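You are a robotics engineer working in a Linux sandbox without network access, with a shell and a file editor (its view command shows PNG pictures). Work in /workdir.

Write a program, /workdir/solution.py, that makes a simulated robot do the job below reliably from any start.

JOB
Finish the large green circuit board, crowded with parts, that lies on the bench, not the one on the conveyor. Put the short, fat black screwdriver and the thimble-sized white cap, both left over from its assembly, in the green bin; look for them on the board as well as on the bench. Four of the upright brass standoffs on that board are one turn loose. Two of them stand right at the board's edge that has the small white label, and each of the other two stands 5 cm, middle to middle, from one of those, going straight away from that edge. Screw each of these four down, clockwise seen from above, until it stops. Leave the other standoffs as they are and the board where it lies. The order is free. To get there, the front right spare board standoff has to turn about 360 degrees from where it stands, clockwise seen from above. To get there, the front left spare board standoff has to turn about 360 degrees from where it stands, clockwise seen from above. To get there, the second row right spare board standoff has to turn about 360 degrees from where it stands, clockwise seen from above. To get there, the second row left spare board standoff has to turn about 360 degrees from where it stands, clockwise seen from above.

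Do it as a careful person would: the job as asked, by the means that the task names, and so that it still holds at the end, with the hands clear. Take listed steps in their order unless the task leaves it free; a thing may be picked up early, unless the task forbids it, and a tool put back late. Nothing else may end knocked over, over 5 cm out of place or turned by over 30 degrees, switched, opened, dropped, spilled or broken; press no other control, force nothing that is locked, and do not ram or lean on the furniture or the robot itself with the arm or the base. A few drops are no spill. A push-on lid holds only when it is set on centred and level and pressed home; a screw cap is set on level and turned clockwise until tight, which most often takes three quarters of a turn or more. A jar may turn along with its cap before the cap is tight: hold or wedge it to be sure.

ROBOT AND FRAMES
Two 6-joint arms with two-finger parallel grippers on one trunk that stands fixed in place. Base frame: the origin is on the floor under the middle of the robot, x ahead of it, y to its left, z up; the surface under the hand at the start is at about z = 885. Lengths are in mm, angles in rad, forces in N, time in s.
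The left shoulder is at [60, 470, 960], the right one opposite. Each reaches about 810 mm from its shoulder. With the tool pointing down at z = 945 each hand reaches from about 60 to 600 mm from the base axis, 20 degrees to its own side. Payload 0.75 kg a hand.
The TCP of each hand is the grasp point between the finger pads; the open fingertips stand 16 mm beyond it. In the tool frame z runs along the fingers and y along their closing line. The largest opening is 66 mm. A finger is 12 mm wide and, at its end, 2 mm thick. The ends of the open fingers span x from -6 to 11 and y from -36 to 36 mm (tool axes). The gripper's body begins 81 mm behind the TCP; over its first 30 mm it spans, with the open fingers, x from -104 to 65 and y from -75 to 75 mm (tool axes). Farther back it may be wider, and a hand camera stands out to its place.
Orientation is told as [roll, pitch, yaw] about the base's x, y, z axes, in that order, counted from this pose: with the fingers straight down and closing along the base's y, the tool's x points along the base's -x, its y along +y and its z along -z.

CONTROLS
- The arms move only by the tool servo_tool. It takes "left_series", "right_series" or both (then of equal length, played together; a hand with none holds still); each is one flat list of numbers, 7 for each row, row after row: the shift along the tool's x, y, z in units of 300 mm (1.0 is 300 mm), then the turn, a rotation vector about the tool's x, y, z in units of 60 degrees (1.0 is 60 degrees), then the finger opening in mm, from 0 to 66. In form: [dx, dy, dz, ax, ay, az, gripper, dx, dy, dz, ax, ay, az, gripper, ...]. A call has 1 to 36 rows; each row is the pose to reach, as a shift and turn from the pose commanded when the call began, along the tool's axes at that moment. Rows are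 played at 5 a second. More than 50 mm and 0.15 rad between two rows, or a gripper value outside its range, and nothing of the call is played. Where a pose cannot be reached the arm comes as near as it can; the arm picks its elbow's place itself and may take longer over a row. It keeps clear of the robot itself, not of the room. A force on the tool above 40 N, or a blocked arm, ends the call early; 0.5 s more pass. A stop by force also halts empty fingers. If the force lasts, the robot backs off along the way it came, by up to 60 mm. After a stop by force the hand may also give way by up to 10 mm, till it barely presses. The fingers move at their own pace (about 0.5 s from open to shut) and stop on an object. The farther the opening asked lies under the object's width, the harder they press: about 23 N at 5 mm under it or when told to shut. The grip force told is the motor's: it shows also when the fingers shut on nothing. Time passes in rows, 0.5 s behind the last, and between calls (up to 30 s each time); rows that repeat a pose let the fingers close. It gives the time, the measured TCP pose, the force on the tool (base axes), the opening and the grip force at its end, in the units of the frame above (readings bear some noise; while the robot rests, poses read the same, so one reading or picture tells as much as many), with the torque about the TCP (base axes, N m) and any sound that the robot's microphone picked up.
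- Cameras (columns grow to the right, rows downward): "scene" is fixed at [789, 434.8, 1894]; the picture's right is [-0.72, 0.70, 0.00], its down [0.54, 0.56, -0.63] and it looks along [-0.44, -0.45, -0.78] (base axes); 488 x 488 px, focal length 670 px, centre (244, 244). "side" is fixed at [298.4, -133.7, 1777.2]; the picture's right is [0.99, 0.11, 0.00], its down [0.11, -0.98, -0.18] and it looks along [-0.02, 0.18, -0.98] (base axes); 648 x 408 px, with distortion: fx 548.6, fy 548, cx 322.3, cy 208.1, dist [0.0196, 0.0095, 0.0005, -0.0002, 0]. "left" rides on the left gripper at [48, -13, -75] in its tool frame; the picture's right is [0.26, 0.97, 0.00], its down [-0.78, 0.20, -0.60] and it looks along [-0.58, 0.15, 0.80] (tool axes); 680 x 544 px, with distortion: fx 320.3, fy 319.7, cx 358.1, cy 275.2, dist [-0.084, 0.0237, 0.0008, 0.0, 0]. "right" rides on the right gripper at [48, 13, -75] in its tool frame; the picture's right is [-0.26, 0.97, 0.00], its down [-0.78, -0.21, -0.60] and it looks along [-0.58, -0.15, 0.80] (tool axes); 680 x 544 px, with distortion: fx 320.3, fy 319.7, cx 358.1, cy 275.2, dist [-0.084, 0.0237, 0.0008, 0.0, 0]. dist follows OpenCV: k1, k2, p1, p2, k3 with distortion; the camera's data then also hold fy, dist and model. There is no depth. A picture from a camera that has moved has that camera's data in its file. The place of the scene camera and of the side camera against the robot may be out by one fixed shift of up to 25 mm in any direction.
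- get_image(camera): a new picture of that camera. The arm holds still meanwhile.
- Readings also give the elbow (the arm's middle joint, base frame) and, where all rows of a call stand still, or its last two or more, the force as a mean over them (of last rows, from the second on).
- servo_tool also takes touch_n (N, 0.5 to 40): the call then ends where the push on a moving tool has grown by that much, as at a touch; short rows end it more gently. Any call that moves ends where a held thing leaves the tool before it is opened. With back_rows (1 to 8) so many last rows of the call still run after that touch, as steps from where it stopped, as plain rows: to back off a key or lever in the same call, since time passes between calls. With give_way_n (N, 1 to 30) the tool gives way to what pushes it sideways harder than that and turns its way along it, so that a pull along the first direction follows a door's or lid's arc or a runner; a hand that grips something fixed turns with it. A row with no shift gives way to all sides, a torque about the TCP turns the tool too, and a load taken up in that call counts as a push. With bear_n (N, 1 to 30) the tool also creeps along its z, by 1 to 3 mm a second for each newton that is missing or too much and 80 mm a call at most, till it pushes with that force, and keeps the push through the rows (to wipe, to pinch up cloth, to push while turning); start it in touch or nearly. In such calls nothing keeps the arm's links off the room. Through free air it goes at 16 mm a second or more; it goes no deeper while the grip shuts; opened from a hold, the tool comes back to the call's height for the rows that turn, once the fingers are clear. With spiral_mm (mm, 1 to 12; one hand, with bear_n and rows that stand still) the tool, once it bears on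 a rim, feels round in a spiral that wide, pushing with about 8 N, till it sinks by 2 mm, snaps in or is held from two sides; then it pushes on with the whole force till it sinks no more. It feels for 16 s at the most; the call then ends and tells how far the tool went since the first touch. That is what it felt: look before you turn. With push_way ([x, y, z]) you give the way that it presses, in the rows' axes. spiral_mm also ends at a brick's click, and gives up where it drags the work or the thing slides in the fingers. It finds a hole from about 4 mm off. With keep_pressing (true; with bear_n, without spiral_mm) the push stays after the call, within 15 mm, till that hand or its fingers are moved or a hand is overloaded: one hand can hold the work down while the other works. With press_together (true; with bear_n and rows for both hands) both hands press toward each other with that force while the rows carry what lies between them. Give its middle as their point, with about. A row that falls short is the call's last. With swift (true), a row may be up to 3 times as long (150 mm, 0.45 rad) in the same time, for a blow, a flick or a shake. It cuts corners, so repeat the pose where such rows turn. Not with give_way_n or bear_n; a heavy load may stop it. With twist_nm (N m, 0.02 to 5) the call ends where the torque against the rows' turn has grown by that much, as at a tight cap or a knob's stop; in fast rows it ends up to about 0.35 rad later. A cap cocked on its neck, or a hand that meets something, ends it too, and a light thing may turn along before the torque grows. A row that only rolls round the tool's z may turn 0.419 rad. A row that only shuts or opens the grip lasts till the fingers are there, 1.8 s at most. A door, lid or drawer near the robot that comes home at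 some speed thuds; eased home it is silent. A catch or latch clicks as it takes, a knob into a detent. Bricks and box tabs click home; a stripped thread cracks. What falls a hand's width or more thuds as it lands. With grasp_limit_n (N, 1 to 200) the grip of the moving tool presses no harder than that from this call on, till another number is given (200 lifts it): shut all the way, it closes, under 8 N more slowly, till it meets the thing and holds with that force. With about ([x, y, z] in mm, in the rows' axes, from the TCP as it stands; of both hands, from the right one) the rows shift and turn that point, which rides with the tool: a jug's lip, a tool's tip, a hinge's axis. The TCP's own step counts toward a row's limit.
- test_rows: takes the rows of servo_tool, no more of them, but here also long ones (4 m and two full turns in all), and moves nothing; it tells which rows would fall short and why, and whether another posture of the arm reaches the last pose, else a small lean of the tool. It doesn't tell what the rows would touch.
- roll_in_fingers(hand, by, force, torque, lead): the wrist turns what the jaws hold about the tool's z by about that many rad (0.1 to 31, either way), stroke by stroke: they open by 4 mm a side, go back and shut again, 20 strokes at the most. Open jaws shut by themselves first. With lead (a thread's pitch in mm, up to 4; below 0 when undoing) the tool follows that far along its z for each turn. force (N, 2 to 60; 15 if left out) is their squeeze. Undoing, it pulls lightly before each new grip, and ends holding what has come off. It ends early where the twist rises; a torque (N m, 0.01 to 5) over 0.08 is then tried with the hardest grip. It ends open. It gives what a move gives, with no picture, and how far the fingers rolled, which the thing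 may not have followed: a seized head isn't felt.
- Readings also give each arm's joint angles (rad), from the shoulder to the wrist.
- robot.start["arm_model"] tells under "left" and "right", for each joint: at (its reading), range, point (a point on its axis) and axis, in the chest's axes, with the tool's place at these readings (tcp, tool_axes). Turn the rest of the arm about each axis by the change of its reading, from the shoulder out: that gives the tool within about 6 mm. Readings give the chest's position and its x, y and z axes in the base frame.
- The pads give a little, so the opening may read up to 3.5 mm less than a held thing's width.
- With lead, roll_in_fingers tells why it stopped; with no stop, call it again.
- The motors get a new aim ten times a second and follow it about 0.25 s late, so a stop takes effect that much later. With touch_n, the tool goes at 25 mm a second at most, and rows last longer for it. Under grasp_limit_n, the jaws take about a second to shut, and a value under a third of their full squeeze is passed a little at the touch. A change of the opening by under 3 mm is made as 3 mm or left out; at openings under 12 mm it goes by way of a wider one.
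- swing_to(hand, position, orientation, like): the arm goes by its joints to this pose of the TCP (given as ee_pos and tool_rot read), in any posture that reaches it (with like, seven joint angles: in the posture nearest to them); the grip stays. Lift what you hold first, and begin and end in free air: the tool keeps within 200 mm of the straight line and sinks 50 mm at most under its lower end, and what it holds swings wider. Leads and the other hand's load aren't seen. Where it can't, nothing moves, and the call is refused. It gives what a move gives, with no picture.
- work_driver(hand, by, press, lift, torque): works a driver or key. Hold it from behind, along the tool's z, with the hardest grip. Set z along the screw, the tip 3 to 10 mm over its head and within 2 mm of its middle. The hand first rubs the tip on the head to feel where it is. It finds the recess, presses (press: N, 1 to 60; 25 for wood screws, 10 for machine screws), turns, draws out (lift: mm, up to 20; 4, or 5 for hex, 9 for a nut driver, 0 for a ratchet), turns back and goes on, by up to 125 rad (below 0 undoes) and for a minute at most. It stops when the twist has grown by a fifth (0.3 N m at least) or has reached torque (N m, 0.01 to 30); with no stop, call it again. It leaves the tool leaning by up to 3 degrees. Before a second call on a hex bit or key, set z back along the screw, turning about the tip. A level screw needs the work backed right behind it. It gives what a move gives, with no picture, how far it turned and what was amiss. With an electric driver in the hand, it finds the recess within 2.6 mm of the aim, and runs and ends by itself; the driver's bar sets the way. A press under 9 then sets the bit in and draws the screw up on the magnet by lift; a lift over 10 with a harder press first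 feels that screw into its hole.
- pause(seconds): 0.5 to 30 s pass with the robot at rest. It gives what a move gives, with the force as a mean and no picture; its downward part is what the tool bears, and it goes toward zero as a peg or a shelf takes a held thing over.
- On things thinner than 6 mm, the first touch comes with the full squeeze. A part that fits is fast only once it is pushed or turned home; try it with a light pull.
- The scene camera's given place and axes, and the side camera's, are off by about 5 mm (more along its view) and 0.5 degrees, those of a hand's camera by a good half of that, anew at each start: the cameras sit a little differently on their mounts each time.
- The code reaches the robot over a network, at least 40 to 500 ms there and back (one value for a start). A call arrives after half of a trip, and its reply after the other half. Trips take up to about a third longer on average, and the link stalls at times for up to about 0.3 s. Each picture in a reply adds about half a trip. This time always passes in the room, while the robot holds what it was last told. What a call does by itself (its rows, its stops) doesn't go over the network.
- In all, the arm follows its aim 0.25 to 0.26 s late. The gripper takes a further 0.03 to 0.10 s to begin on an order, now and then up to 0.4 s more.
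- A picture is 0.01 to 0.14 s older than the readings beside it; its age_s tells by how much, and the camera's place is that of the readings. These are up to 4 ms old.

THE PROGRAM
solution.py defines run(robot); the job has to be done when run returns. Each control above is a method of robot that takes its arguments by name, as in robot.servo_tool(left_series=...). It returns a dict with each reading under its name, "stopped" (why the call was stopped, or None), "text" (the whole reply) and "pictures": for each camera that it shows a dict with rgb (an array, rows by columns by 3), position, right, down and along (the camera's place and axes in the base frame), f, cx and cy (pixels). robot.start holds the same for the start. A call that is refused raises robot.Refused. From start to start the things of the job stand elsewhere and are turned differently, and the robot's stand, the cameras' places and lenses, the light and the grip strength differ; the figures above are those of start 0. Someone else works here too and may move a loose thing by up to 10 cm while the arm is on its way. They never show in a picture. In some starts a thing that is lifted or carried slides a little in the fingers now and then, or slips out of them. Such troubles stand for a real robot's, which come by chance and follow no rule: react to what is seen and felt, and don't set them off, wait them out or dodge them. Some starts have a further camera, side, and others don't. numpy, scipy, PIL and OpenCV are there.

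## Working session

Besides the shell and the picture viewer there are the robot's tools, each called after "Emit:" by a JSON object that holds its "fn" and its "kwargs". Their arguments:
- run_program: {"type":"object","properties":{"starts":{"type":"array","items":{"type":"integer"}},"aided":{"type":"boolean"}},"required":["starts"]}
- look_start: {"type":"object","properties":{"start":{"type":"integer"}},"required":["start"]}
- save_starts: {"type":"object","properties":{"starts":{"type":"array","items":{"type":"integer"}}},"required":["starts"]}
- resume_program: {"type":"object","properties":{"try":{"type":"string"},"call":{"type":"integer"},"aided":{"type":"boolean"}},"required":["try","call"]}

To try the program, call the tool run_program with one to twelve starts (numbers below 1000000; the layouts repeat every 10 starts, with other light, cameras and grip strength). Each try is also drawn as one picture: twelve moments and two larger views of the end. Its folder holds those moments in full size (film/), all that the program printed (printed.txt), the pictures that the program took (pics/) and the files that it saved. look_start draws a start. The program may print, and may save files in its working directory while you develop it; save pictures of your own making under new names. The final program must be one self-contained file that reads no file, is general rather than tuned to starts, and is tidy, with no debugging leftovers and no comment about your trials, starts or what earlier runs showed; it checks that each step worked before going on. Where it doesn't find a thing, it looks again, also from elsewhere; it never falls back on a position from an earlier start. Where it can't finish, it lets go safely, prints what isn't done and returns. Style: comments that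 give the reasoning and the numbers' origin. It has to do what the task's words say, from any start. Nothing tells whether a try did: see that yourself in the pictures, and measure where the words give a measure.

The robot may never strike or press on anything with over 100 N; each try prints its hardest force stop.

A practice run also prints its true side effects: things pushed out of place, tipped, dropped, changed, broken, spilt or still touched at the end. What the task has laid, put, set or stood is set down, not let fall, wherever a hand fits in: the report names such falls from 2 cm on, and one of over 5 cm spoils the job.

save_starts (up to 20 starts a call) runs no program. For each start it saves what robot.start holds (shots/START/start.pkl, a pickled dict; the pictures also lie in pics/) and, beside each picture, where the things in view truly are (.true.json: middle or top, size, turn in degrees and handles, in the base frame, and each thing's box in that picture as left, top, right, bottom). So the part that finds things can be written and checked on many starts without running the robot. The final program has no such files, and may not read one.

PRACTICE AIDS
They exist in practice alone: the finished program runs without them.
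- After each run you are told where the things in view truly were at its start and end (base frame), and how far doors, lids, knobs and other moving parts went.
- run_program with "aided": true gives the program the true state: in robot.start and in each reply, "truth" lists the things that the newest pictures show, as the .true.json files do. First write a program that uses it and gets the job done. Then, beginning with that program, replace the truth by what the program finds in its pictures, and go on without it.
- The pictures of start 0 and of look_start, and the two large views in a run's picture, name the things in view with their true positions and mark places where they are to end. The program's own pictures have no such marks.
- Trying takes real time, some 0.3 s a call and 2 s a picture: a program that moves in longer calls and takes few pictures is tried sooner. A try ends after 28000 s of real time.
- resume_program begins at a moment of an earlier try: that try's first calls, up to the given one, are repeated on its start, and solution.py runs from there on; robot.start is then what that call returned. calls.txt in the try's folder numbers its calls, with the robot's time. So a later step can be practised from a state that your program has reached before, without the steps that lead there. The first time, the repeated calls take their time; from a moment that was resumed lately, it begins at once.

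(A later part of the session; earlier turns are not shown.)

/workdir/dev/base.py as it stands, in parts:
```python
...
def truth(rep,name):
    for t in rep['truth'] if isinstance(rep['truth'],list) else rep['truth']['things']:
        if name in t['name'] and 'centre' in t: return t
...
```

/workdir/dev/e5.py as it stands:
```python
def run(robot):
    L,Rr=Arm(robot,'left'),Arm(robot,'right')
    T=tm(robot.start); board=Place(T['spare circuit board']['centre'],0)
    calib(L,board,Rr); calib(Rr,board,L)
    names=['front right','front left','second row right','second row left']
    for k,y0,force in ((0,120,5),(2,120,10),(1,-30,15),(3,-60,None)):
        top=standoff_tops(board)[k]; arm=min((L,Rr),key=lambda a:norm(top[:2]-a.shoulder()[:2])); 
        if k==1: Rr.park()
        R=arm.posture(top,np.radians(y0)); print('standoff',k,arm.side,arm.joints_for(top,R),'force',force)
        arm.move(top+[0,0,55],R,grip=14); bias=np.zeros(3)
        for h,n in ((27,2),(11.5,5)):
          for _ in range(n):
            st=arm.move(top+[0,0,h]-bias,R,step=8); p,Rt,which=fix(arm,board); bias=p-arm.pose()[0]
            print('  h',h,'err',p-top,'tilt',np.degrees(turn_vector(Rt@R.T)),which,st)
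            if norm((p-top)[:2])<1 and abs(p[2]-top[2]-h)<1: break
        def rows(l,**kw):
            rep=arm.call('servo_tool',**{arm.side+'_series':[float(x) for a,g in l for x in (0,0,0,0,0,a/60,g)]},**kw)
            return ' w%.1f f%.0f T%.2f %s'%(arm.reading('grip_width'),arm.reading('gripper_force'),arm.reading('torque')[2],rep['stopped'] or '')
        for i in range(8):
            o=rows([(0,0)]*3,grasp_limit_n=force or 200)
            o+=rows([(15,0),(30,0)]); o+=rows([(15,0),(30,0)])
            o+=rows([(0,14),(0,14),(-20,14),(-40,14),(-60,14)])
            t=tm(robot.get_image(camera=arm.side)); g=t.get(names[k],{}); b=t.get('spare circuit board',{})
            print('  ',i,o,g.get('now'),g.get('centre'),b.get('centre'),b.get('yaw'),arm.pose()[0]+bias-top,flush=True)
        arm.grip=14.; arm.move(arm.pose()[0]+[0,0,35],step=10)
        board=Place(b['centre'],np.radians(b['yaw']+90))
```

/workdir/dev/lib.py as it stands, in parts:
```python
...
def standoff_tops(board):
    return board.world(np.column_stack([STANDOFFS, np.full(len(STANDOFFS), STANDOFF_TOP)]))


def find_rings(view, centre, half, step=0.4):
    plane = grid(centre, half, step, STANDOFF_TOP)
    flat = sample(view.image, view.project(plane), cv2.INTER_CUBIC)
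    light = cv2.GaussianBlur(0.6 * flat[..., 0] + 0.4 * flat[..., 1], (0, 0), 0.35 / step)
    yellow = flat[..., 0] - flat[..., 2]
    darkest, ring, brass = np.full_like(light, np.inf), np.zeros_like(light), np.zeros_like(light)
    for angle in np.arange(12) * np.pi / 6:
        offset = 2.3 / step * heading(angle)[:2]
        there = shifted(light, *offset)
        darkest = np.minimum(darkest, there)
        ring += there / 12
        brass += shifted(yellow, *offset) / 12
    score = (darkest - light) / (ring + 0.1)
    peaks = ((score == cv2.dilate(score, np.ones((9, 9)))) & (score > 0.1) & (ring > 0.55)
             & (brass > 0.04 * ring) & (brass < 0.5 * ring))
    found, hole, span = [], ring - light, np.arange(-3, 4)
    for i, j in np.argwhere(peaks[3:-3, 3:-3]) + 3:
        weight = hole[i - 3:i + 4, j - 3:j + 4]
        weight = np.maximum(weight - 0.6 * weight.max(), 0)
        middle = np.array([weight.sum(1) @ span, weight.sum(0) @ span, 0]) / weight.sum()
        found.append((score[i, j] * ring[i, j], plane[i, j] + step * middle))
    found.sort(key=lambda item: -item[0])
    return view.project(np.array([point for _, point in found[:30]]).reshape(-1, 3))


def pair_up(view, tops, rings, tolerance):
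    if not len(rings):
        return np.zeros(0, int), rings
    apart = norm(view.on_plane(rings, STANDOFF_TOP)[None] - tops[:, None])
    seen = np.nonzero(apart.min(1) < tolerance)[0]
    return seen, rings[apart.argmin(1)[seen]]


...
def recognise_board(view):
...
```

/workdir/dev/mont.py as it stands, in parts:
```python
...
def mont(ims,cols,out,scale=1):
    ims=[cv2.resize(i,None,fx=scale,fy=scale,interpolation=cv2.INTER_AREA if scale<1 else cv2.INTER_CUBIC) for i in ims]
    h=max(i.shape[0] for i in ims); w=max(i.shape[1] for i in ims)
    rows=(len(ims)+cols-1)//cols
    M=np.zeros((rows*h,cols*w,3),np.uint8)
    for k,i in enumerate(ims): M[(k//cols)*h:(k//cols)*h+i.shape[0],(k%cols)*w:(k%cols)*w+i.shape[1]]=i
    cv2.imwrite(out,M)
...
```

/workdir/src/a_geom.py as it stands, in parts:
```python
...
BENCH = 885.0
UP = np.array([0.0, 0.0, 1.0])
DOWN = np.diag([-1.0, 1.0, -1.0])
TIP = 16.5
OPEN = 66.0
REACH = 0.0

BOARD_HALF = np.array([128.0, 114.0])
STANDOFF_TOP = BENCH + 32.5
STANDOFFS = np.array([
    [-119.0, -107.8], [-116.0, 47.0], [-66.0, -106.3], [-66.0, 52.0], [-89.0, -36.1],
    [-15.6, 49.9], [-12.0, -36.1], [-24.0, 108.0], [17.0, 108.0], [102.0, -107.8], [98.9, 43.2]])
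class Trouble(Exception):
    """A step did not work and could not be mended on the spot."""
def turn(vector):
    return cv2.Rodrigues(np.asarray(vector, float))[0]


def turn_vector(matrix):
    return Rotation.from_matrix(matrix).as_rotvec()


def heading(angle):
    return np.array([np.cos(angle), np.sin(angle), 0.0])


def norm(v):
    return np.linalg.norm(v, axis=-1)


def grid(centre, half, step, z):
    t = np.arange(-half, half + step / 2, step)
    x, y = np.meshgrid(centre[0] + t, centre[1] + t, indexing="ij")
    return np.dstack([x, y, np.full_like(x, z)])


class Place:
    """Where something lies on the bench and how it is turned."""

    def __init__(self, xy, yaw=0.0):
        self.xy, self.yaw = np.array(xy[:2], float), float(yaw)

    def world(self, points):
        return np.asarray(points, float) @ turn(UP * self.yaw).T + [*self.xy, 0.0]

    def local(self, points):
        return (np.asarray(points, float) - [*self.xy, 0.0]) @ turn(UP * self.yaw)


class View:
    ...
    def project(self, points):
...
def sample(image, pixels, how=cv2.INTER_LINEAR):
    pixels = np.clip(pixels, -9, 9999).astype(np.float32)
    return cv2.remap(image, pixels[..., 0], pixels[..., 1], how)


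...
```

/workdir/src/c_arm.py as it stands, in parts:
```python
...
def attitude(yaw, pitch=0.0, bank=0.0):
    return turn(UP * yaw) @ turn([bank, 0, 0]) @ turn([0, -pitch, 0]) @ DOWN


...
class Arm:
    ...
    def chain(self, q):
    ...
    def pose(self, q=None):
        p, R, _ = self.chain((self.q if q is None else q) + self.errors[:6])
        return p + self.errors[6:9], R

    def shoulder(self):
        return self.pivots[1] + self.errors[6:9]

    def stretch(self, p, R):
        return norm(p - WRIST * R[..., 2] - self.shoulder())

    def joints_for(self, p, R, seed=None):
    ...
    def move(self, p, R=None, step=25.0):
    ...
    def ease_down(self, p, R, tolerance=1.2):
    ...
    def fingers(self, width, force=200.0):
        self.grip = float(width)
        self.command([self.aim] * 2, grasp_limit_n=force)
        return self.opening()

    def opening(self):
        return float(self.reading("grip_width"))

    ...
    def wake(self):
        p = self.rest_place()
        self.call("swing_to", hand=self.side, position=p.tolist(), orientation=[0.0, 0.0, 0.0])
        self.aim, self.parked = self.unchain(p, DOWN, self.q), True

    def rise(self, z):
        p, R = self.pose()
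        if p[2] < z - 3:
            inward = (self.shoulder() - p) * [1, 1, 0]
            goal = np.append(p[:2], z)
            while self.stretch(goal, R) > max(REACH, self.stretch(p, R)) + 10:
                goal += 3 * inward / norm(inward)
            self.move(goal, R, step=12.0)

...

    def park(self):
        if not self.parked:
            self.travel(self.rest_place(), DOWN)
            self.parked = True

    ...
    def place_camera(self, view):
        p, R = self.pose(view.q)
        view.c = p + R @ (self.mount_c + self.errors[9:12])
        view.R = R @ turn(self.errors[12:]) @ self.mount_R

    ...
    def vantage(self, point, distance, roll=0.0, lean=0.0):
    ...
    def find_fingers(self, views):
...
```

```bash
cd /workdir && sed -i 's/^REACH = 0.0/REACH = 580.0/' src/a_geom.py && python - <<'E'
s=open('src/b_board.py').read()
s=s.replace("def find_rings(view, centre, half, step=0.4):","def find_rings(view, centre, half, step=0.4, dimmest=0.55):")
s=s.replace("(ring > 0.55)","(ring > dimmest)")
s+='''

def follow_board(view, board, target=None):
    tops = standoff_tops(board)
    which, pixels = pair_up(view, tops, find_rings(view, board.xy, 160), 5.0)
    if target is not None and target not in which:
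        rings = find_rings(view, tops[target], 8.0, dimmest=0.1)[:1]
        if len(pair_up(view, tops[[target]], rings, 5.0)[0]):
            which, pixels = np.append(which, target), np.vstack([pixels, rings])
    pivot = tops.mean(0) if target is None else tops[target]

    def misfit(x):
        points = (tops[which] - pivot) @ turn(x[:3]).T + pivot + x[3:]
        return np.r_[x / [0.006, 0.006, 0.02, 5.0, 5.0, 1.5], (view.project(points) - pixels).ravel() / 0.6]

    while len(which) >= (1 if target in which else 3):
        x = least_squares(misfit, np.zeros(6), x_scale=[0.01] * 3 + [1.0] * 3, loss="soft_l1").x
        miss = norm(misfit(x)[6:].reshape(-1, 2))
        if miss.max() < 3:
            middle = turn(UP * x[2]) @ (np.append(board.xy, STANDOFF_TOP) - pivot) + pivot + x[3:]
            return Place(middle, board.yaw + x[2]), pivot + x[3:]
        which, pixels = np.delete(which, miss.argmax()), np.delete(pixels, miss.argmax(), 0)
    return None
'''
open('src/b_board.py','w').write(s)
E
cat > src/e_plan.py <<'E'


def hand_points(width):
    points = [[x, side * y, TIP - back]
              for back in (0, 6, 12, 20, 30, 42, 60)
              for x in (-1.7 - 0.15 * back, 3.3, 8.3 + 0.2 * back)
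              for y in (width / 2, width / 2 + 1.5 + 0.43 * back) for side in (-1, 1)]
    points += [[x, y, -81] for x in np.linspace(-104, 65, 8) for y in np.linspace(-75, 75, 7)]
    points += [[x, y, -70] for x in (35, 62) for y in (-30, 0, 30)]
    return np.array(points)


def boxes_at(place, boxes):
    return [[*place.world([(u0 + u1) / 2, (v0 + v1) / 2, 0])[:2], place.yaw, (u1 - u0) / 2, (v1 - v0) / 2, BENCH + top]
            for u0, u1, v0, v1, top in boxes]


def clearance(points, boxes):
    x, y, yaw, half_u, half_v, top = np.transpose(boxes)
    offset = ((points[:, :1] - x) + 1j * (points[:, 1:2] - y)) * np.exp(-1j * yaw)
    beyond = np.stack([np.abs(offset.real) - half_u, np.abs(offset.imag) - half_v, points[:, 2:] - top], -1)
    return (norm(np.maximum(beyond, 0)) + np.minimum(beyond.max(-1), 0)).min()


PITCHES = np.radians(np.arange(0, 41, 4))
BANKS = np.radians([0, -7, 7, -14, 14])


class Grip:
    def __init__(self, thing, place, R):
        self.thing, self.R = thing, R
        self.pad = np.array([3.3, 0.0, TIP - thing.bite])
        self.body = (place.world(thing.balls[:, :3]) - place.world(thing.hold)) @ R + self.pad
        self.axis, self.up = heading(place.yaw) @ R, UP @ R

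    def tilt(self, R):
        if self.thing.round:
            return np.arccos(np.clip((R @ self.up)[..., 2], -1, 1))
        return np.abs(np.arcsin((R @ self.axis)[..., 2]))


def attitudes(yaws, banks=BANKS):
    angles = np.array(list(itertools.product(yaws, banks, PITCHES)))
    return angles, Rotation.from_euler("ZXY", angles * [1, 1, -1]).as_matrix() @ DOWN


def choose(arm, costs, positions, turns, points, boxes):
    costs = costs + 0.015 * np.maximum(arm.stretch(positions, turns) - (REACH - 25), 0)
    best = None
    for i in np.argsort(costs):
        if best and costs[i] >= best[0]:
            break
        p, R = positions[i], turns[i]
        if arm.stretch(p, R) > REACH - 5:
            continue
        gap = clearance(points @ R.T + p, boxes)
        cost = costs[i] + 0.06 * max(0.0, 8.0 - gap)
        if gap > -3 and not (best and cost >= best[0]):
            q = arm.joints_for(p, R)
            if q is not None and abs(q[5]) < 2.8:
                best = cost, p, R
    return best


def plan_grasp(arm, thing, place, floor, boxes):
    yaws = np.radians(np.arange(0, 360, 15)) if thing.round else [place.yaw, place.yaw + np.pi]
    angles, turns = attitudes(yaws, BANKS[:1] if thing.round else BANKS)
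    hold = place.world(thing.hold) + floor * UP
    positions = hold - turns @ [3.3, 0.0, TIP - thing.bite]
    tips = hand_points(thing.opening)[:12]
    positions[:, 2] += np.maximum(floor + 1.5 - (positions[:, 2] + (turns[:, 2] @ tips.T).min(1)), 0)
    out = hold - arm.shoulder()
    costs = angles[:, 2] + 2 * np.abs(angles[:, 1]) + 0.1 * (1 - np.cos(angles[:, 0] - np.arctan2(out[1], out[0])))
    return choose(arm, costs, positions, turns, hand_points(thing.opening), boxes)


def plan_release(arm, grip, spot, yaws, floor, boxes, middle=False):
    thing = grip.thing
    angles, turns = attitudes(yaws, BANKS[:1] if thing.round else BANKS)
    anchor = (grip.body[0] + grip.body[-1]) / 2 if middle else grip.pad
    positions = np.append(spot[:2], 0) - turns @ anchor
    lowest = np.minimum((turns[:, 2] @ grip.body.T - thing.balls[:, 3]).min(1),
                        (turns[:, 2] @ hand_points(thing.opening)[:12].T).min(1))
    positions[:, 2] = floor + 1.0 - lowest
    tilt = grip.tilt(turns)
    costs = 0.5 * angles[:, 2] + 2 * np.abs(angles[:, 1]) + tilt + 10 * (tilt > 0.4)
    return choose(arm, costs, positions, turns, np.vstack([hand_points(thing.opening), grip.body]), boxes)
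E
cat > src/d_things.py <<'E'


class Thing:
    def __init__(self, name, balls, hold, bite, width, opening, force, spot):
        self.name, self.balls, self.hold, self.bite = name, np.array(balls, float), np.array(hold, float), bite
        self.width, self.opening, self.force, self.spot = width, opening, force, spot
        self.round = len(balls) == 1

    def box(self):
        (u0, _, z, r0), (u1, _, _, r1) = self.balls[0], self.balls[-1]
        radius = self.balls[:, 3].max()
        return [(u0 - r0, u1 + r1, -radius, radius, z + radius)]


BIN_HALF = np.array([81.5, 53.0])
BIN_FLOOR_HALF = np.array([72.0, 44.0])
BIN_FLOOR, BIN_RIM = BENCH + 3.0, BENCH + 44.0
BIN_WALLS = [(-81.5, -72, -53, 53, 44), (72, 81.5, -53, 53, 44), (-81.5, 81.5, -53, -44, 44), (-81.5, 81.5, 44, 53, 44)]
BLACK_PARTS = [(-5, 26, -92, -60, 30), (0, 30, 42, 100, 25)]
BOARD_PARTS = ([(-128, 128, -114, 114, 5), (-128, -60, -114, 114, 28), (105, 128, -114, 114, 20), (68, 76, -114, 114, 20)]
               + BLACK_PARTS + [(u - 4, u + 4, v - 4, v + 4, 33) for u, v in STANDOFFS])


def spot_cap(view, scene):
    return None


def spot_screwdriver(view, scene):
    return None


def spot_bin(view, scene):
    return None


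CAP = Thing("cap", [(0, 0, 9, 9)], (0, 0, 7.0), 3.5, (7.0, 20.5), 36.0, 10.0, spot_cap)
SCREWDRIVER = Thing("screwdriver", [(-5, 0, 16.5, 16.5), (5, 0, 16.5, 16), (16, 0, 16.5, 12), (35, 0, 16.5, 3), (52, 0, 16.5, 3), (70, 0, 16.5, 3)],
                    (1, 0, 16.5), 5.0, (22.0, 39.0), 50.0, 200.0, spot_screwdriver)
E
cat > src/f_job.py <<'E'


LOOSE = {"front right": (0, 90), "second row right": (2, 90), "front left": (1, 75), "second row left": (3, -100)}
STROKE = np.radians(60)
GRIP_HEIGHT = 11.0
CARRY = BIN_RIM + 12.0


class Job:
    def __init__(self, robot):
        self.left, self.right = self.arms = Arm(robot, "left"), Arm(robot, "right")
        self.board = self.bin = None
        self.places, self.views = {}, []

    # ---- looking

    def nearest(self, point):
        return min(self.arms, key=lambda arm: norm(point[:2] - arm.shoulder()[:2]))

    def other(self, arm):
        return self.left if arm is self.right else self.right

    def look(self, arm):
        self.views.append(arm.look())
        return self.views[-1]

    def look_at(self, arm, point, distance, roll=0.0, lean=0.0):
        self.other(arm).park()
        p, R = arm.vantage(np.append(point[:2], BENCH + 20), distance, roll, lean)
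        arm.travel(p, R)
        if arm.grip != OPEN:
            arm.fingers(OPEN)
        return self.look(arm)

    def sweep(self, arms):
        for roll, distance in ((0.0, 230), (0.9, 170)):
            for arm in arms:
                for x, y in ((330, 220), (330, 60), (470, 80), (470, 250), (360, 400)):
                    yield self.look_at(arm, np.array([x, y * arm.outward]), distance, roll * arm.outward)

    def find_board(self):
        starts = [arm.start_view for arm in self.arms]
        for view in itertools.chain(starts, self.sweep(self.arms)):
            match = recognise_board(view)
            if match:
                self.board = match[0]
                return
        raise Trouble("the circuit board was not found")

    def calibrate(self, arm):
        views, side = [], arm.outward
        stations = [((-40, 0), 170, 0.0, 0.2), ((-50, 0), 140, 1.0, 0.1), ((-60, -30), 110, -0.7, 0.0),
                    ((-40, 200), 190, 0.6, 0.0), ((0, 20), 120, 0.3, 0.6),
                    ((-70, 40), 200, -0.4, 0.0), ((0, 60), 200, 1.3, 0.3), ((-90, 0), 130, 0.4, 0.3)]
        for (u, v), distance, roll, lean in stations:
            view = self.look_at(arm, self.board.world([u, v * side, 0]), distance, roll * side, lean)
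            views.append(view)
            tops = standoff_tops(self.board)
            if arm.sightings:
                which, pixels = pair_up(view, tops, find_rings(view, self.board.xy, 160), 6.0)
            else:
                _, which, pixels = recognise_board(view) or (None, [], None)
            if len(which):
                arm.sightings.append((view, tops[which], pixels))
                arm.calibrate()
            if len(views) < 5 or not arm.sightings:
                continue
            arm.find_fingers(views)
            arm.sightings = [(view, points[miss < 2.5], pixels[miss < 2.5])
                             for (view, points, pixels), miss in zip(arm.sightings, arm.calibrate())]
            counts = [len(miss) for miss in arm.calibrate()]
            if sum(count >= 3 for count in counts) >= 3 and sum(counts) >= 15:
                for view in self.views:
                    view.arm.place_camera(view)
                return
        raise Trouble(f"the {arm.side} hand's camera could not be calibrated on the board")

    def refind_board(self, arm):
        for roll in (0.0, 0.8, -0.6):
            view = self.look_at(arm, self.board.world([-50, 0, 0]), 160, roll * arm.outward, 0.15)
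            match = recognise_board(view)
            fit = match and follow_board(view, match[0])
            if fit:
                self.board = fit[0]
                return
        raise Trouble("the circuit board was lost from sight")

    # ---- standoffs

    def sight_standoff(self, arm, index):
        view = self.look(arm)
        fit = follow_board(view, self.board, index)
        if fit is None:
            raise Trouble("the standoff is not where it should be")
        self.board, top = fit
        return view, top

    def straddle(self, arm, index, yaw):
        top = standoff_tops(self.board)[index]
        out = top - arm.shoulder()
        R = attitude(self.board.yaw + yaw)
        while arm.stretch(top + GRIP_HEIGHT * UP, R) > REACH - 12:
            R = turn(0.01 * np.cross(out, UP) / norm(out[:2])) @ R
        while arm.joints_for(top, R) is None and R[2, 2] < -0.99:
            R = R @ turn([0, 0, 0.05])
        arm.travel(top - 45 * R[:, 2], R)
        arm.fingers(14.0)
        for height in (27.0, GRIP_HEIGHT):
            arm.ease_down(top - height * R[:, 2], R)
            view, top = self.sight_standoff(arm, index)
        return view, top, R

    def screw_down(self, name):
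        index, yaw = LOOSE[name]
        arm = self.nearest(standoff_tops(self.board)[index])
        self.other(arm).park()
        view, top, R = self.straddle(arm, index, np.radians(yaw) + STROKE / 2)
        turned = 0.0
        for stroke in [50] * 10:
            stroke = np.radians(stroke)
            goal = top - GRIP_HEIGHT * R[:, 2]
            off = arm.pose()[0] - goal
            if norm(off[:2]) > 1.8 or not -1.5 < off[2] < 2.0:
                off = arm.ease_down(goal, R)
            before = arm.fingers(0.0, 15.0)
            stopped = arm.roll(stroke)
            after = arm.opening()
            arm.fingers(14.0)
            arm.roll(turn_vector(arm.pose(arm.aim)[1].T @ R)[2])
            view, top = self.sight_standoff(arm, index)
            print(name, off, before, after, stopped, view.truth[name].get('now'), view.truth['spare circuit board']['centre'])
        arm.rise(top[2] + 45)

    # ---- loose things

    def floor(self, place):
        point = np.append(place.xy, 0)
        if self.in_bin(point):
            return BIN_FLOOR
        return BENCH + (2.0 if np.all(np.abs(self.board.local(point)[:2]) < BOARD_HALF) else 0.0)

    def in_bin(self, points):
        return self.bin is not None and bool(np.all(np.abs(self.bin.local(points)[..., :2]) < BIN_FLOOR_HALF + 3))

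    def obstacles(self, but):
        boxes = boxes_at(self.board, BOARD_PARTS) + boxes_at(self.bin, BIN_WALLS)
        for thing, place in self.places.items():
            if thing is not but:
                boxes += boxes_at(place, thing.box())
        return boxes

    def search(self, spot, last, distance):
        def leads():
            if last is not None:
                yield last
            seen = [found for found in (spot(view, self) for view in self.views[::-1][:12]) if found]
            yield from sorted(seen, key=lambda found: -found.score)
            for view in self.sweep(self.arms[::-1]):
                yield spot(view, self)

        tried = []
        for lead in leads():
            if lead is None or sum(norm(lead.xy - xy) < 25 for xy in tried) >= 2:
                continue
            arm = self.nearest(lead.xy)
            roll = 0.8 * arm.outward * any(norm(lead.xy - xy) < 25 for xy in tried)
            tried.append(lead.xy)
            found = spot(self.look_at(arm, lead.xy, distance, roll), self)
            if found:
                return found
        return None

    def find_bin(self):
        self.bin = self.search(spot_bin, self.bin, 210)
        if self.bin is None:
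            raise Trouble("the green bin was not found")

    def find(self, thing):
        place = self.search(thing.spot, self.places.pop(thing, None), 120)
        if place is None:
            raise Trouble(f"the {thing.name} was not found")
        self.places[thing] = place
        return place

    def grasp_for(self, arm, thing):
        place = self.places[thing]
        return plan_grasp(arm, thing, place, self.floor(place), self.obstacles(thing))

    def holds(self, arm, thing):
        return thing.width[0] < arm.opening() < thing.width[1]

    def pick(self, arm, thing):
        self.other(arm).park()
        for _ in range(4):
            plan = self.grasp_for(arm, thing)
            if plan is None:
                raise Trouble(f"the {thing.name} is out of the {arm.side} hand's reach")
            _, p, R = plan
            arm.travel(arm.within_reach(p + 75 * UP, R), R)
            if arm.grip != OPEN:
                arm.fingers(OPEN)
            arm.move(arm.within_reach(p + 45 * UP, R), R)
            expected, place = self.places[thing], thing.spot(self.look(arm), self)
            if place is None:
                raise Trouble(f"the {thing.name} is no longer where it was")
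            self.places[thing] = place
            if norm(place.xy - expected.xy) < 8 and (thing.round or np.cos(place.yaw - expected.yaw) > 0.95):
                break
        else:
            raise Trouble(f"the {thing.name} does not keep its place")
        _, p, R = self.grasp_for(arm, thing) or plan
        arm.fingers(thing.opening)
        arm.move(arm.within_reach(p + 36 * UP, R), R)
        off = arm.ease_down(p, R)
        arm.fingers(0.0, thing.force)
        print('picked', thing.name, p, off, arm.opening())
        if not self.holds(arm, thing):
            raise Trouble(f"the fingers missed the {thing.name}")
        return Grip(thing, place, R)

    def carry_height(self, grip, R):
        return CARRY - min((grip.body @ R[2] - grip.thing.balls[:, 3]).min(), -TIP)

    def carry(self, arm, grip, p, R):
        z = max(self.carry_height(grip, R), self.carry_height(grip, arm.pose()[1]))
        arm.rise(z)
        arm.move(arm.within_reach(np.append(p[:2], z), R), R, step=15.0)
        if not self.holds(arm, grip.thing):
            raise Trouble(f"the {grip.thing.name} slipped out of the fingers")

    def set_down(self, arm, grip, p, R):
        off = arm.ease_down(p, R, 2.0)
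        print('set', p, off, arm.opening())
        axis = R @ grip.axis
        self.places[grip.thing] = Place(p + R @ grip.pad, np.arctan2(axis[1], axis[0]))
        arm.fingers(min(arm.opening() + 12, OPEN))
        arm.rise(BIN_RIM + 35)

    def release_in_bin(self, arm, grip):
        thing, boxes, plans = grip.thing, self.obstacles(grip.thing), []
        for along in ((-48, 48) if thing.round else (-14, 0, 14)):
            spot = self.bin.world([along, 0, 0])
            yaws = self.bin.yaw + np.arange(0, 2 * np.pi, np.pi / 6 if thing.round else np.pi)
            plans.append(plan_release(arm, grip, spot, yaws, BIN_FLOOR, boxes, middle=True))
        plan = min(filter(None, plans), key=lambda plan: plan[0], default=None)
        if plan is None:
            raise Trouble(f"there is no room for the {thing.name} in the bin")
        return plan[1:]

    def to_bin(self, arm, grip):
        p, R = self.release_in_bin(arm, grip)
        self.carry(arm, grip, p, R)
        seen = spot_bin(self.look(arm), self)
        self.set_down(arm, grip, p, R)

    def free_bench(self, points):
        free = np.zeros(points.shape[:2], bool)
        for view in self.views:
            colour = sample(view.image, view.project(points))
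            free |= (colour.min(2) > 0.6) & (colour.min(2) > 0.82 * colour.max(2))
        return free

    def relay_spot(self, giver, grip):
        thing, taker, boxes = grip.thing, self.other(giver), self.obstacles(grip.thing)
        step, points = 4.0, grid([400, 0], 300, 4.0, BENCH)
        room = step * cv2.distanceTransform(self.free_bench(points).astype(np.uint8), cv2.DIST_L2, 3)
        options = []
        for spot in points[::3, ::3][room[::3, ::3] > 28]:
            far = [norm((spot - arm.shoulder())[:2]) for arm in (giver, taker)]
            if far[0] < 705 and far[1] < 650:
                options.append((max(far[0] - 540, 0) + max(far[1] - 540, 0), spot))
        best = None
        for _, spot in sorted(options, key=lambda option: option[0])[:40]:
            out = spot - giver.shoulder()
            for yaw in np.arctan2(out[1], out[0]) + np.radians([0, -25, 25, -50, 50]):
                plan = plan_release(giver, grip, spot, [yaw], BENCH, boxes)
                if plan is None or (best and plan[0] >= best[0]):
                    continue
                cost, p, R = plan
                axis = R @ grip.axis
                place = Place(spot, np.arctan2(axis[1], axis[0]))
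                cells = np.round((place.world(thing.balls[:, :3])[:, :2] - points[0, 0, :2]) / step).astype(int)
                margin = (room[tuple(np.clip(cells, 0, len(room) - 1).T)] - thing.balls[:, 3]).min()
                take = plan_grasp(taker, thing, place, BENCH, boxes) if margin > 8 else None
                if take:
                    cost += take[0] + 0.02 * max(25 - margin, 0)
                    if best is None or cost < best[0]:
                        best = cost, p, R
        if best is None:
            raise Trouble(f"there is no free spot to pass the {thing.name} on")
        return best[1:]

    def stow(self, thing):
        for _ in range(4):
            self.find_bin()
            place = self.find(thing)
            if self.in_bin(place.world(thing.balls[:, :3])):
                return
            arm = self.nearest(self.bin.xy)
            plan = self.grasp_for(arm, thing)
            print(thing.name, 'direct', plan and plan[0])
            if plan:
                self.to_bin(arm, self.pick(arm, thing))
            else:
                arm = self.other(arm)
                grip = self.pick(arm, thing)
                p, R = self.relay_spot(arm, grip)
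                self.carry(arm, grip, p, R)
                self.set_down(arm, grip, p, R)


def run(robot):
    job = Job(robot)
    for arm in job.arms:
        arm.wake()
    job.find_board()
    for arm in job.arms:
        job.calibrate(arm)
    for name in LOOSE:
        job.screw_down(name)
    for thing in (CAP, SCREWDRIVER):
        job.stow(thing)
    for arm in job.arms:
        arm.park()
E
python - <<'E'
s=open('/workdir/src/c_arm.py').read()
a=s.index("    def rise("); b=s.index("    def park(")
s=s[:a]+'''    def within_reach(self, p, R):
        p, inward = np.array(p), (self.shoulder() - p) * [1, 1, 0]
        while self.stretch(p, R) > REACH:
            p += 2 * inward / norm(inward)
        return p

    def rise(self, z):
        p, R = self.pose()
        if p[2] < z - 3:
            self.move(self.within_reach(np.append(p[:2], z), R), R, step=12.0)

    def travel(self, p, R):
        here, here_R = self.pose()
        near = norm((p - here)[:2]) < 15 and norm(turn_vector(here_R.T @ R)) < 0.3
        if not near:
            self.rise(BENCH + 90)
            if p[2] < BENCH + 87:
                self.move(self.within_reach(np.append(p[:2], BENCH + 90), R), R)
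        self.move(p, R)

'''+s[b:]
open('/workdir/src/c_arm.py','w').write(s)
s=open('/workdir/src/a_geom.py').read()
s=s.replace("def __init__(self, xy, yaw=0.0):\n        self.xy, self.yaw = np.array(xy[:2], float), float(yaw)","def __init__(self, xy, yaw=0.0, score=0.0):\n        self.xy, self.yaw, self.score = np.array(xy[:2], float), float(yaw), float(score)")
open('/workdir/src/a_geom.py','w').write(s)
E
cat > dev/hook.py <<'E'


# ---------------- dev hook: logs views, truth
import pickle, sys, time, traceback
np.set_printoptions(precision=1,suppress=True,linewidth=200)
LOG=[]; TRUE={}; JOB=[None]; USE_TRUTH=set()
def tm(rep): return {t['name'].replace(' spare board standoff',''):t for t in rep.get('truth',[]) if 'centre' in t}
class Spy:
    def __init__(s,r): s.r=r; s.start=r.start; s.Refused=r.Refused; s.n=0; TRUE.update(tm(r.start))
    def __getattr__(s,k):
        def f(**kw):
            rep=getattr(s.r,k)(**kw); s.n+=1
            if rep.get('stopped'): print('   STOP call',s.n,rep['stopped'][:110])
            if k=='get_image': s.last=rep
            return rep
        return f
def to_world(t,job,truth):
    b=truth['spare circuit board']; B=Place(b['centre'],np.radians(b['yaw']+90)); W=job.board
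    yaw=np.radians(t.get('yaw',0))-B.yaw+W.yaw; p=W.world(B.local(t['centre']))
    if t['name']=='stubby screwdriver': p=p-26*heading(yaw)
    pl=Place(p,yaw,1); pl.z=p[2]; pl.tilt=t.get('tilt'); return pl
NAMES=dict(cap='white dust cap',screwdriver='stubby screwdriver',bin='green pass bin')
_look=Job.look
def look(self,arm):
    v=_look(self,arm); rep=arm.robot.last; now=tm(rep)
    for n in NAMES.values():
        if n in now and n in TRUE and norm(np.subtract(now[n]['centre'],TRUE[n]['centre']))>2.5: print('   moved',n,TRUE[n]['centre'],'->',now[n]['centre'],'yaw',now[n].get('yaw'),'tilt',now[n].get('tilt'))
    TRUE.update(now); v.truth=dict(TRUE); v.now=now; v.pic=rep['pictures'][arm.side]; v.grip=arm.opening(); v.why=[f.name for f in traceback.extract_stack()[-5:-1]]; v.n=arm.robot.n
    v.board=self.board; v.bin=self.bin; JOB[0]=self; LOG.append(v); return v
Job.look=look
def wrap(kind,f):
    def g(view,job,*a,**k):
        got=f(view,job,*a,**k); n=NAMES[kind]
        t=to_world(view.truth[n],job,view.truth) if n in view.truth else None
        if kind in USE_TRUTH: return t if n in view.now else None
        if t and got:
            d=got.xy-t.xy; a=0 if kind=='cap' else np.degrees(got.yaw-t.yaw); a=(a+90)%180-90 if kind=='bin' else (a+180)%360-180
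            if norm(d)>4 or abs(a)>7: print('   ERR',kind,view.n,view.why[-2:],d,'%.0f'%a,'score %.2f'%got.score)
        elif t and view is job.views[-1] and 'calibrate' not in view.why: print('   none',kind,view.n,view.why[-2:])
        return got
    return g
CAP.spot=wrap('cap',spot_cap); SCREWDRIVER.spot=wrap('screwdriver',spot_screwdriver); spot_bin=wrap('bin',spot_bin)
_cal=Job.calibrate
def cal(self,arm):
    _cal(self,arm); m=arm.calibrate(); print('cal',arm.side,[len(x) for x in m],'max %.1f'%max(x.max(initial=0) for x in m),np.degrees(arm.errors[:6]),arm.errors[6:12])
Job.calibrate=cal
_run=run
def run(robot):
    try: _run(Spy(robot))
    finally:
        job=JOB[0]; out=[]
        for v in LOG:
            v.arm.place_camera(v); T={}
            for k,n in NAMES.items():
                if n in v.truth and v.board is not None:
                    class J: board=v.board
                    t=to_world(v.truth[n],J,v.truth); T[k]=(t.xy,t.yaw,t.z,t.tilt,n in v.now)
            out.append(dict(pic=v.pic,R=v.R,c=v.c,side=v.arm.side,q=v.q,pose=v.arm.pose(v.q),grip=v.grip,why=v.why,n=v.n,T=T,truth=v.truth,board=v.board and (v.board.xy,v.board.yaw),bin=v.bin and (v.bin.xy,v.bin.yaw)))
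        pickle.dump(dict(views=out,hidden={a.side:a.hidden for a in job.arms}),open('log.pkl','wb')); print('cpu %.0f'%time.process_time())
E
cat > mk.sh <<'E'
#!/bin/bash
# mk.sh        -> final ; mk.sh dev [truth kinds]
cd /workdir; cat src/*.py > dev/lib.py
if [ "$1" = dev ]; then cat src/*.py dev/hook.py > solution.py; shift; for k in "$@"; do echo "USE_TRUTH.add('$k')" >> solution.py; done; else cat src/*.py > solution.py; fi
python -m py_compile solution.py && wc -l solution.py
E
chmod +x mk.sh; ./mk.sh dev cap screwdriver bin
```

```text
988 solution.py
```

Emit:
{"fn": "run_program", "kwargs": {"starts": [0], "aided": true}}

```text
start 0: the program ran to its end; ended at 617 s after 403 calls; force stops 0; side effects: none; picture: runs/009_start0/film.png
truly, at the start (base frame, mm): stubby screwdriver middle [460.0, 70.0, 903.0], turned -90.0 degrees; green pass bin top [353.0, -125.0, 888.0], turned 13.0 degrees; front right spare board standoff middle [311.0, -8.0, 903.0], turned to 1080.0 degrees (shut 0.0, open 1440.0); front left spare board standoff middle [314.0, 147.0, 903.0], turned to 1080.0 degrees (shut 0.0, open 1440.0); second row right spare board standoff middle [364.0, -6.0, 903.0], turned to 1080.0 degrees (shut 0.0, open 1440.0); second row left spare board standoff middle [364.0, 152.0, 903.0], turned to 1080.0 degrees (shut 0.0, open 1440.0); white dust cap middle [493.0, -75.0, 894.0], turned 72.0 degrees; green pass bin middle [354.0, -125.0, 907.0], turned 13.0 degrees; second row middle spare board standoff middle [341.0, 64.0, 902.0], turned to 1440.0 degrees (shut 0.0, open 1440.0); third row left spare board standoff middle [414.0, 150.0, 902.0], turned to 1440.0 degrees (shut 0.0, open 1440.0); third row right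 spare board standoff middle [418.0, 64.0, 902.0], turned to 1440.0 degrees (shut 0.0, open 1440.0); left edge near spare board standoff middle [406.0, 208.0, 902.0], turned to 1440.0 degrees (shut 0.0, open 1440.0); spare circuit board middle [430.0, 100.0, 902.0], turned -90.0 degrees; left edge far spare board standoff middle [447.0, 208.0, 902.0], turned to 1440.0 degrees (shut 0.0, open 1440.0); rear right spare board standoff middle [532.0, -8.0, 902.0], turned to 1440.0 degrees (shut 0.0, open 1440.0); rear left spare board standoff middle [529.0, 143.0, 902.0], turned to 1440.0 degrees (shut 0.0, open 1440.0)
truly, at the end (base frame, mm): stubby screwdriver middle [335.0, -130.0, 904.0], turned 11.0 degrees; green pass bin top [344.0, -131.0, 888.0], turned 16.0 degrees; front right spare board standoff middle [313.0, -3.0, 902.0], turned to 1440.0 degrees (shut 0.0, open 1440.0); front left spare board standoff middle [318.0, 151.0, 902.0], turned to 1440.0 degrees (shut 0.0, open 1440.0); second row right spare board standoff middle [366.0, -3.0, 902.0], turned to 1440.0 degrees (shut 0.0, open 1440.0); second row left spare board standoff middle [368.0, 155.0, 902.0], turned to 1440.0 degrees (shut 0.0, open 1440.0); white dust cap middle [392.0, -117.0, 897.0], turned 41.0 degrees; left edge near spare board standoff middle [411.0, 211.0, 902.0], turned to 1440.0 degrees (shut 0.0, open 1440.0); green pass bin middle [345.0, -130.0, 907.0], turned 16.0 degrees; left edge far spare board standoff middle [452.0, 210.0, 902.0], turned to 1440.0 degrees (shut 0.0, open 1440.0); third row left spare board standoff middle [419.0, 153.0, 902.0], turned to 1440.0 degrees (shut 0.0, open 1440.0); second row middle spare board standoff middle [344.0, 68.0, 902.0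], turned to 1440.0 degrees (shut 0.0, open 1440.0); spare circuit board middle [433.0, 102.0, 902.0], turned -91.0 degrees; third row right spare board standoff middle [421.0, 67.0, 902.0], turned to 1440.0 degrees (shut 0.0, open 1440.0); rear left spare board standoff middle [533.0, 144.0, 902.0], turned to 1440.0 degrees (shut 0.0, open 1440.0); amber standoff driver middle [623.0, 380.0, 913.0], turned 180.0 degrees
truly, parts that move: front right spare board standoff turns from 0 (shut) to 1440 (open) degrees: 1080 at the start, 1080 to 1440 on the way, 1440 at the end; front left spare board standoff turns from 0 (shut) to 1440 (open) degrees: 1080 at the start, 1079.9 to 1440 on the way, 1440 at the end; second row right spare board standoff turns from 0 (shut) to 1440 (open) degrees: 1080 at the start, 1080 to 1440 on the way, 1440 at the end; second row left spare board standoff turns from 0 (shut) to 1440 (open) degrees: 1080 at the start, 1080 to 1440 on the way, 1440 at the end; second row middle spare board standoff turns from 0 (shut) to 1440 (open) degrees: 1440 at the start, 1440 to 1440 on the way, 1440 at the end; third row left spare board standoff turns from 0 (shut) to 1440 (open) degrees: 1440 at the start, 1440 to 1440 on the way, 1440 at the end; third row right spare board standoff turns from 0 (shut) to 1440 (open) degrees: 1440 at the start, 1440 to 1440 on the way, 1440 at the end; left edge near spare board standoff turns from 0 (shut) to 1440 (open) degrees: 1440 at the start, 1440 to 1440 on the way, 1440 at the end
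ront left [ 1.  -0.4  0.3] 6.8 6.8 None 1128.8 [432.0, 102.0, 902.0]
front left [ 0.3 -0.3  0.2] 6.8 6.8 None 1178.1 [432.0, 102.0, 902.0]
front left [ 0.5 -0.1  0.6] 6.4 6.4 None 1226.9 [432.0, 102.0, 902.0]
front left [ 0.1 -0.6  0.7] 6.6 6.6 None 1276.5 [432.0, 102.0, 902.0]
front left [-0.  -0.4  1.1] 6.6 6.6 None 1326.0 [432.0, 102.0, 902.0]
front left [-0.  -0.5  1.4] 6.4 6.6 None 1373.1 [432.0, 102.0, 902.0]
front left [ 0.3 -0.2  1.6] 6.4 6.4 None 1422.4 [432.0, 102.0, 902.0]
front left [-0.2  0.   1.9] 6.6 6.6 None 1440.0 [432.0, 102.0, 902.0]
front left [ 1.   0.3 -0.2] 6.6 6.4 None 1440.0 [433.0, 102.0, 902.0]
front left [0.8 0.4 0.8] 6.6 6.6 None 1440.0 [434.0, 102.0, 902.0]
second row left [-0.1  0.4  0.7] 6.8 6.8 None 1126.7 [434.0, 102.0, 902.0]
second row left [-0.  -0.5  1.2] 6.6 6.6 None 1176.2 [434.0, 103.0, 902.0]
second row left [-0.9 -0.5  1.4] 6.6 6.6 None 1225.7 [434.0, 102.0, 902.0]
second row left [-0.5 -0.7  1.6] 6.8 6.8 None 1275.0 [434.0, 102.0, 902.0]
second row left [-0.6 -0.9  1.7] 6.6 6.6 None 1324.6 [434.0, 102.0, 902.0]
second row left [-0.9 -0.8  1.7] 6.6 6.6 None 1374.0 [434.0, 102.0, 902.0]
second row left [-0.6 -0.8  1.8] 6.8 6.8 None 1423.2 [434.0, 103.0, 902.0]
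second row left [-0.8 -0.7  1.6] 6.8 6.8 None 1440.0 [434.0, 103.0, 902.0]
second row left [-0.8 -0.4  1.9] 6.4 6.8 None 1440.0 [434.0, 103.0, 902.0]
second row left [-0.3 -0.3 -0.5] 6.8 6.8 None 1440.0 [433.0, 102.0, 902.0]
cap direct 0.27964538681489964
picked cap [497.9 -71.8 905.4] [ 0.4 -0.2 -0.8] 17.2
   moved white dust cap [493.0, -75.0, 894.0] -> [400.0, -113.0, 953.0] yaw 39.0 tilt 0
set [ 404.3 -107.7  909.4] [-0.1  0.5  1.5] 17.2
   moved white dust cap [400.0, -113.0, 953.0] -> [400.0, -114.0, 897.0] yaw 38.0 tilt 0
screwdriver direct None
picked screwdriver [474.2  99.7 915.3] [-0.7 -0.6  0.2] 34.8
set [469.8 -32.9 915.8] [-0.5  0.   0.8] 34.8
   moved stubby screwdriver [463.0, 72.0, 903.0] -> [454.0, -75.0, 901.0] yaw -105.0 tilt 22
screwdriver direct 0.8802659283941348
picked screwdriver [466.5 -46.3 913.5] [ 0.  -0.5 -4.9] 34.8
   moved white dust cap [400.0, -114.0, 897.0] -> [392.0, -117.0, 897.0] yaw 41.0 tilt 0
   moved stubby screwdriver [454.0, -75.0, 901.0] -> [337.0, -128.0, 966.0] yaw 12.0 tilt 18
   moved green pass bin [354.0, -125.0, 907.0] -> [345.0, -130.0, 907.0] yaw 16.0 tilt 0
set [ 312.9 -125.6  917.5] [-0.7  1.6  0.8] 34.0
   moved stubby screwdriver [337.0, -128.0, 966.0] -> [335.0, -130.0, 904.0] yaw 11.0 tilt 22
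cpu 15
```

```bash
cd /workdir && head -24 runs/009_start0/printed.txt; python - <<'E'
import pickle,numpy as np,sys; sys.path.insert(0,'dev'); from mont import mont
import cv2
np.set_printoptions(precision=1,suppress=True,linewidth=200)
L=pickle.load(open('runs/009_start0/log.pkl','rb'))['views']; ims=[]
for v in L[-16:]:
    print(v['n'],v['side'],v['why'][-2:],v['pose'][0],v['q'],v['truth']['green pass bin']['centre'])
    im=v['pic']['rgb'][...,::-1].copy(); cv2.putText(im,str(v['n']),(5,530),0,1,(0,255,255),2); ims.append(im)
mont(ims,4,'v/m.png',.55)
E
```

```text
cal left [8, 7, 5, 4, 9] max 1.1 [ 1.3 -0.2 -0.   2.2 -0.9  1. ] [21.2 19.4 -0.8  0.9  0.1  0. ]
cal right [5, 4, 6, 3, 6] max 0.7 [-1.5  0.1 -0.3 -1.7 -1.   0.8] [-14.2  19.8  -1.3   2.8   3.9  -1.8]
front right [-0.6 -1.3 -0.1] 6.4 6.4 None 1129.3 [430.0, 100.0, 902.0]
front right [ 0.1 -1.   0.5] 6.4 6.4 None 1178.4 [431.0, 100.0, 902.0]
front right [-0.2 -1.1  0.5] 6.2 6.2 None 1228.0 [430.0, 100.0, 902.0]
front right [-0.1 -1.3  0.7] 6.2 6.2 None 1277.3 [431.0, 101.0, 902.0]
front right [-0.3 -1.3  1.4] 6.6 6.6 None 1326.5 [431.0, 101.0, 902.0]
front right [-0.1 -0.8  1.8] 6.2 6.2 None 1376.1 [431.0, 100.0, 902.0]
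front right [-0.4 -0.9  1.9] 6.4 6.4 None 1424.5 [430.0, 100.0, 902.0]
front right [-0.1 -0.  -0.8] 6.4 6.4 None 1440.0 [430.0, 100.0, 902.0]
front right [-0.3 -0.3 -0.2] 6.6 6.8 None 1440.0 [430.0, 100.0, 902.0]
front right [-0.1  0.2  0.4] 6.4 6.6 None 1440.0 [431.0, 101.0, 902.0]
second row right [-0.3  0.1 -1.1] 6.8 6.6 None 1129.6 [431.0, 101.0, 902.0]
second row right [ 0.2 -0.2 -0.6] 6.8 6.6 None 1176.5 [430.0, 100.0, 902.0]
second row right [0.7 1.2 1.6] 6.8 6.4 None 1227.1 [431.0, 101.0, 902.0]
second row right [0.  1.5 1.7] 6.6 6.4 None 1272.0 [431.0, 101.0, 902.0]
second row right [0.3 1.2 1.8] 6.4 6.6 None 1322.1 [431.0, 101.0, 902.0]
second row right [0.3 1.5 1.8] 6.4 6.4 None 1371.6 [431.0, 101.0, 902.0]
second row right [-0.3  1.3  2. ] 6.4 6.6 None 1416.7 [430.0, 101.0, 902.0]
second row right [0.4 1.  0.1] 6.6 6.6 None 1440.0 [431.0, 101.0, 902.0]
second row right [ 0.9 -0.2 -0.8] 6.6 6.6 None 1440.0 [431.0, 102.0, 902.0]
second row right [-0.   0.8 -0.5] 6.8 6.8 None 1440.0 [431.0, 102.0, 902.0]
front left [ 1.  -0.4  0.3] 6.8 6.8 None 1128.8 [432.0, 102.0, 902.0]
front left [ 0.3 -0.3  0.2] 6.8 6.8 None 1178.1 [432.0, 102.0, 902.0]
309 left ['screw_down', 'sight_standoff'] [381.2 163.2 928.5] [ 0.8  0.4  1.5 -0.   1.3 -0.5] [354.0, -125.0, 907.0]
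315 right ['search', 'look_at'] [ 343.3 -130.5 1113.7] [ 0.8  0.2  1.1  0.   1.7 -0. ] [354.0, -125.0, 907.0]
317 right ['search', 'look_at'] [ 466.1  -96.1 1020.3] [ 0.7  0.4  1.1  0.   1.2 -0. ] [354.0, -125.0, 907.0]
320 right ['stow', 'pick'] [497.7 -70.2 955.8] [ 0.7  0.7  0.9  0.1  1.3 -0.1] [354.0, -125.0, 907.0]
331 right ['stow', 'to_bin'] [ 404.  -107.1  963.8] [ 0.9  0.3  1.5 -0.1  1.1  0.7] [354.0, -125.0, 907.0]
341 right ['search', 'look_at'] [ 342.3 -131.5 1118. ] [ 0.8  0.2  1.1  0.   1.7 -0. ] [354.0, -125.0, 907.0]
343 right ['search', 'look_at'] [ 400.6 -109.9 1023.6] [ 0.8  0.4  1.1  0.   1.6 -0. ] [354.0, -125.0, 907.0]
345 right ['search', 'look_at'] [ 343.4 -129.2 1114.2] [ 0.8  0.2  1.1  0.   1.7 -0. ] [354.0, -125.0, 907.0]
349 left ['search', 'look_at'] [ 456.9  119.3 1021.9] [ 0.8  0.5  1.  -0.   1.4 -0. ] [354.0, -125.0, 907.0]
352 left ['stow', 'pick'] [473.3 101.1 960.9] [ 0.7  0.7  0.9  0.1  1.5 -0.9] [354.0, -125.0, 907.0]
372 right ['search', 'look_at'] [ 343.2 -129.9 1112.7] [ 0.8  0.2  1.1  0.   1.7 -0. ] [354.0, -125.0, 907.0]
374 right ['search', 'look_at'] [ 442.4  -63.1 1016.5] [ 0.8  0.5  1.1  0.   1.3 -0. ] [354.0, -125.0, 907.0]
377 right ['stow', 'pick'] [466.8 -45.1 960.4] [ 0.7  0.7  0.9  0.2  1.3 -0.6] [354.0, -125.0, 907.0]
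390 right ['stow', 'to_bin'] [ 313.2 -124.1  972.7] [ 0.8  0.4  1.4  0.2  1.6 -2.6] [345.0, -130.0, 907.0]
400 right ['search', 'look_at'] [ 342.  -131.1 1117.4] [ 0.8  0.2  1.1  0.   1.7 -0. ] [345.0, -130.0, 907.0]
402 right ['search', 'look_at'] [ 312.5 -122.7 1024. ] [ 0.9  0.2  1.4  0.   1.5 -0. ] [345.0, -130.0, 907.0]
```

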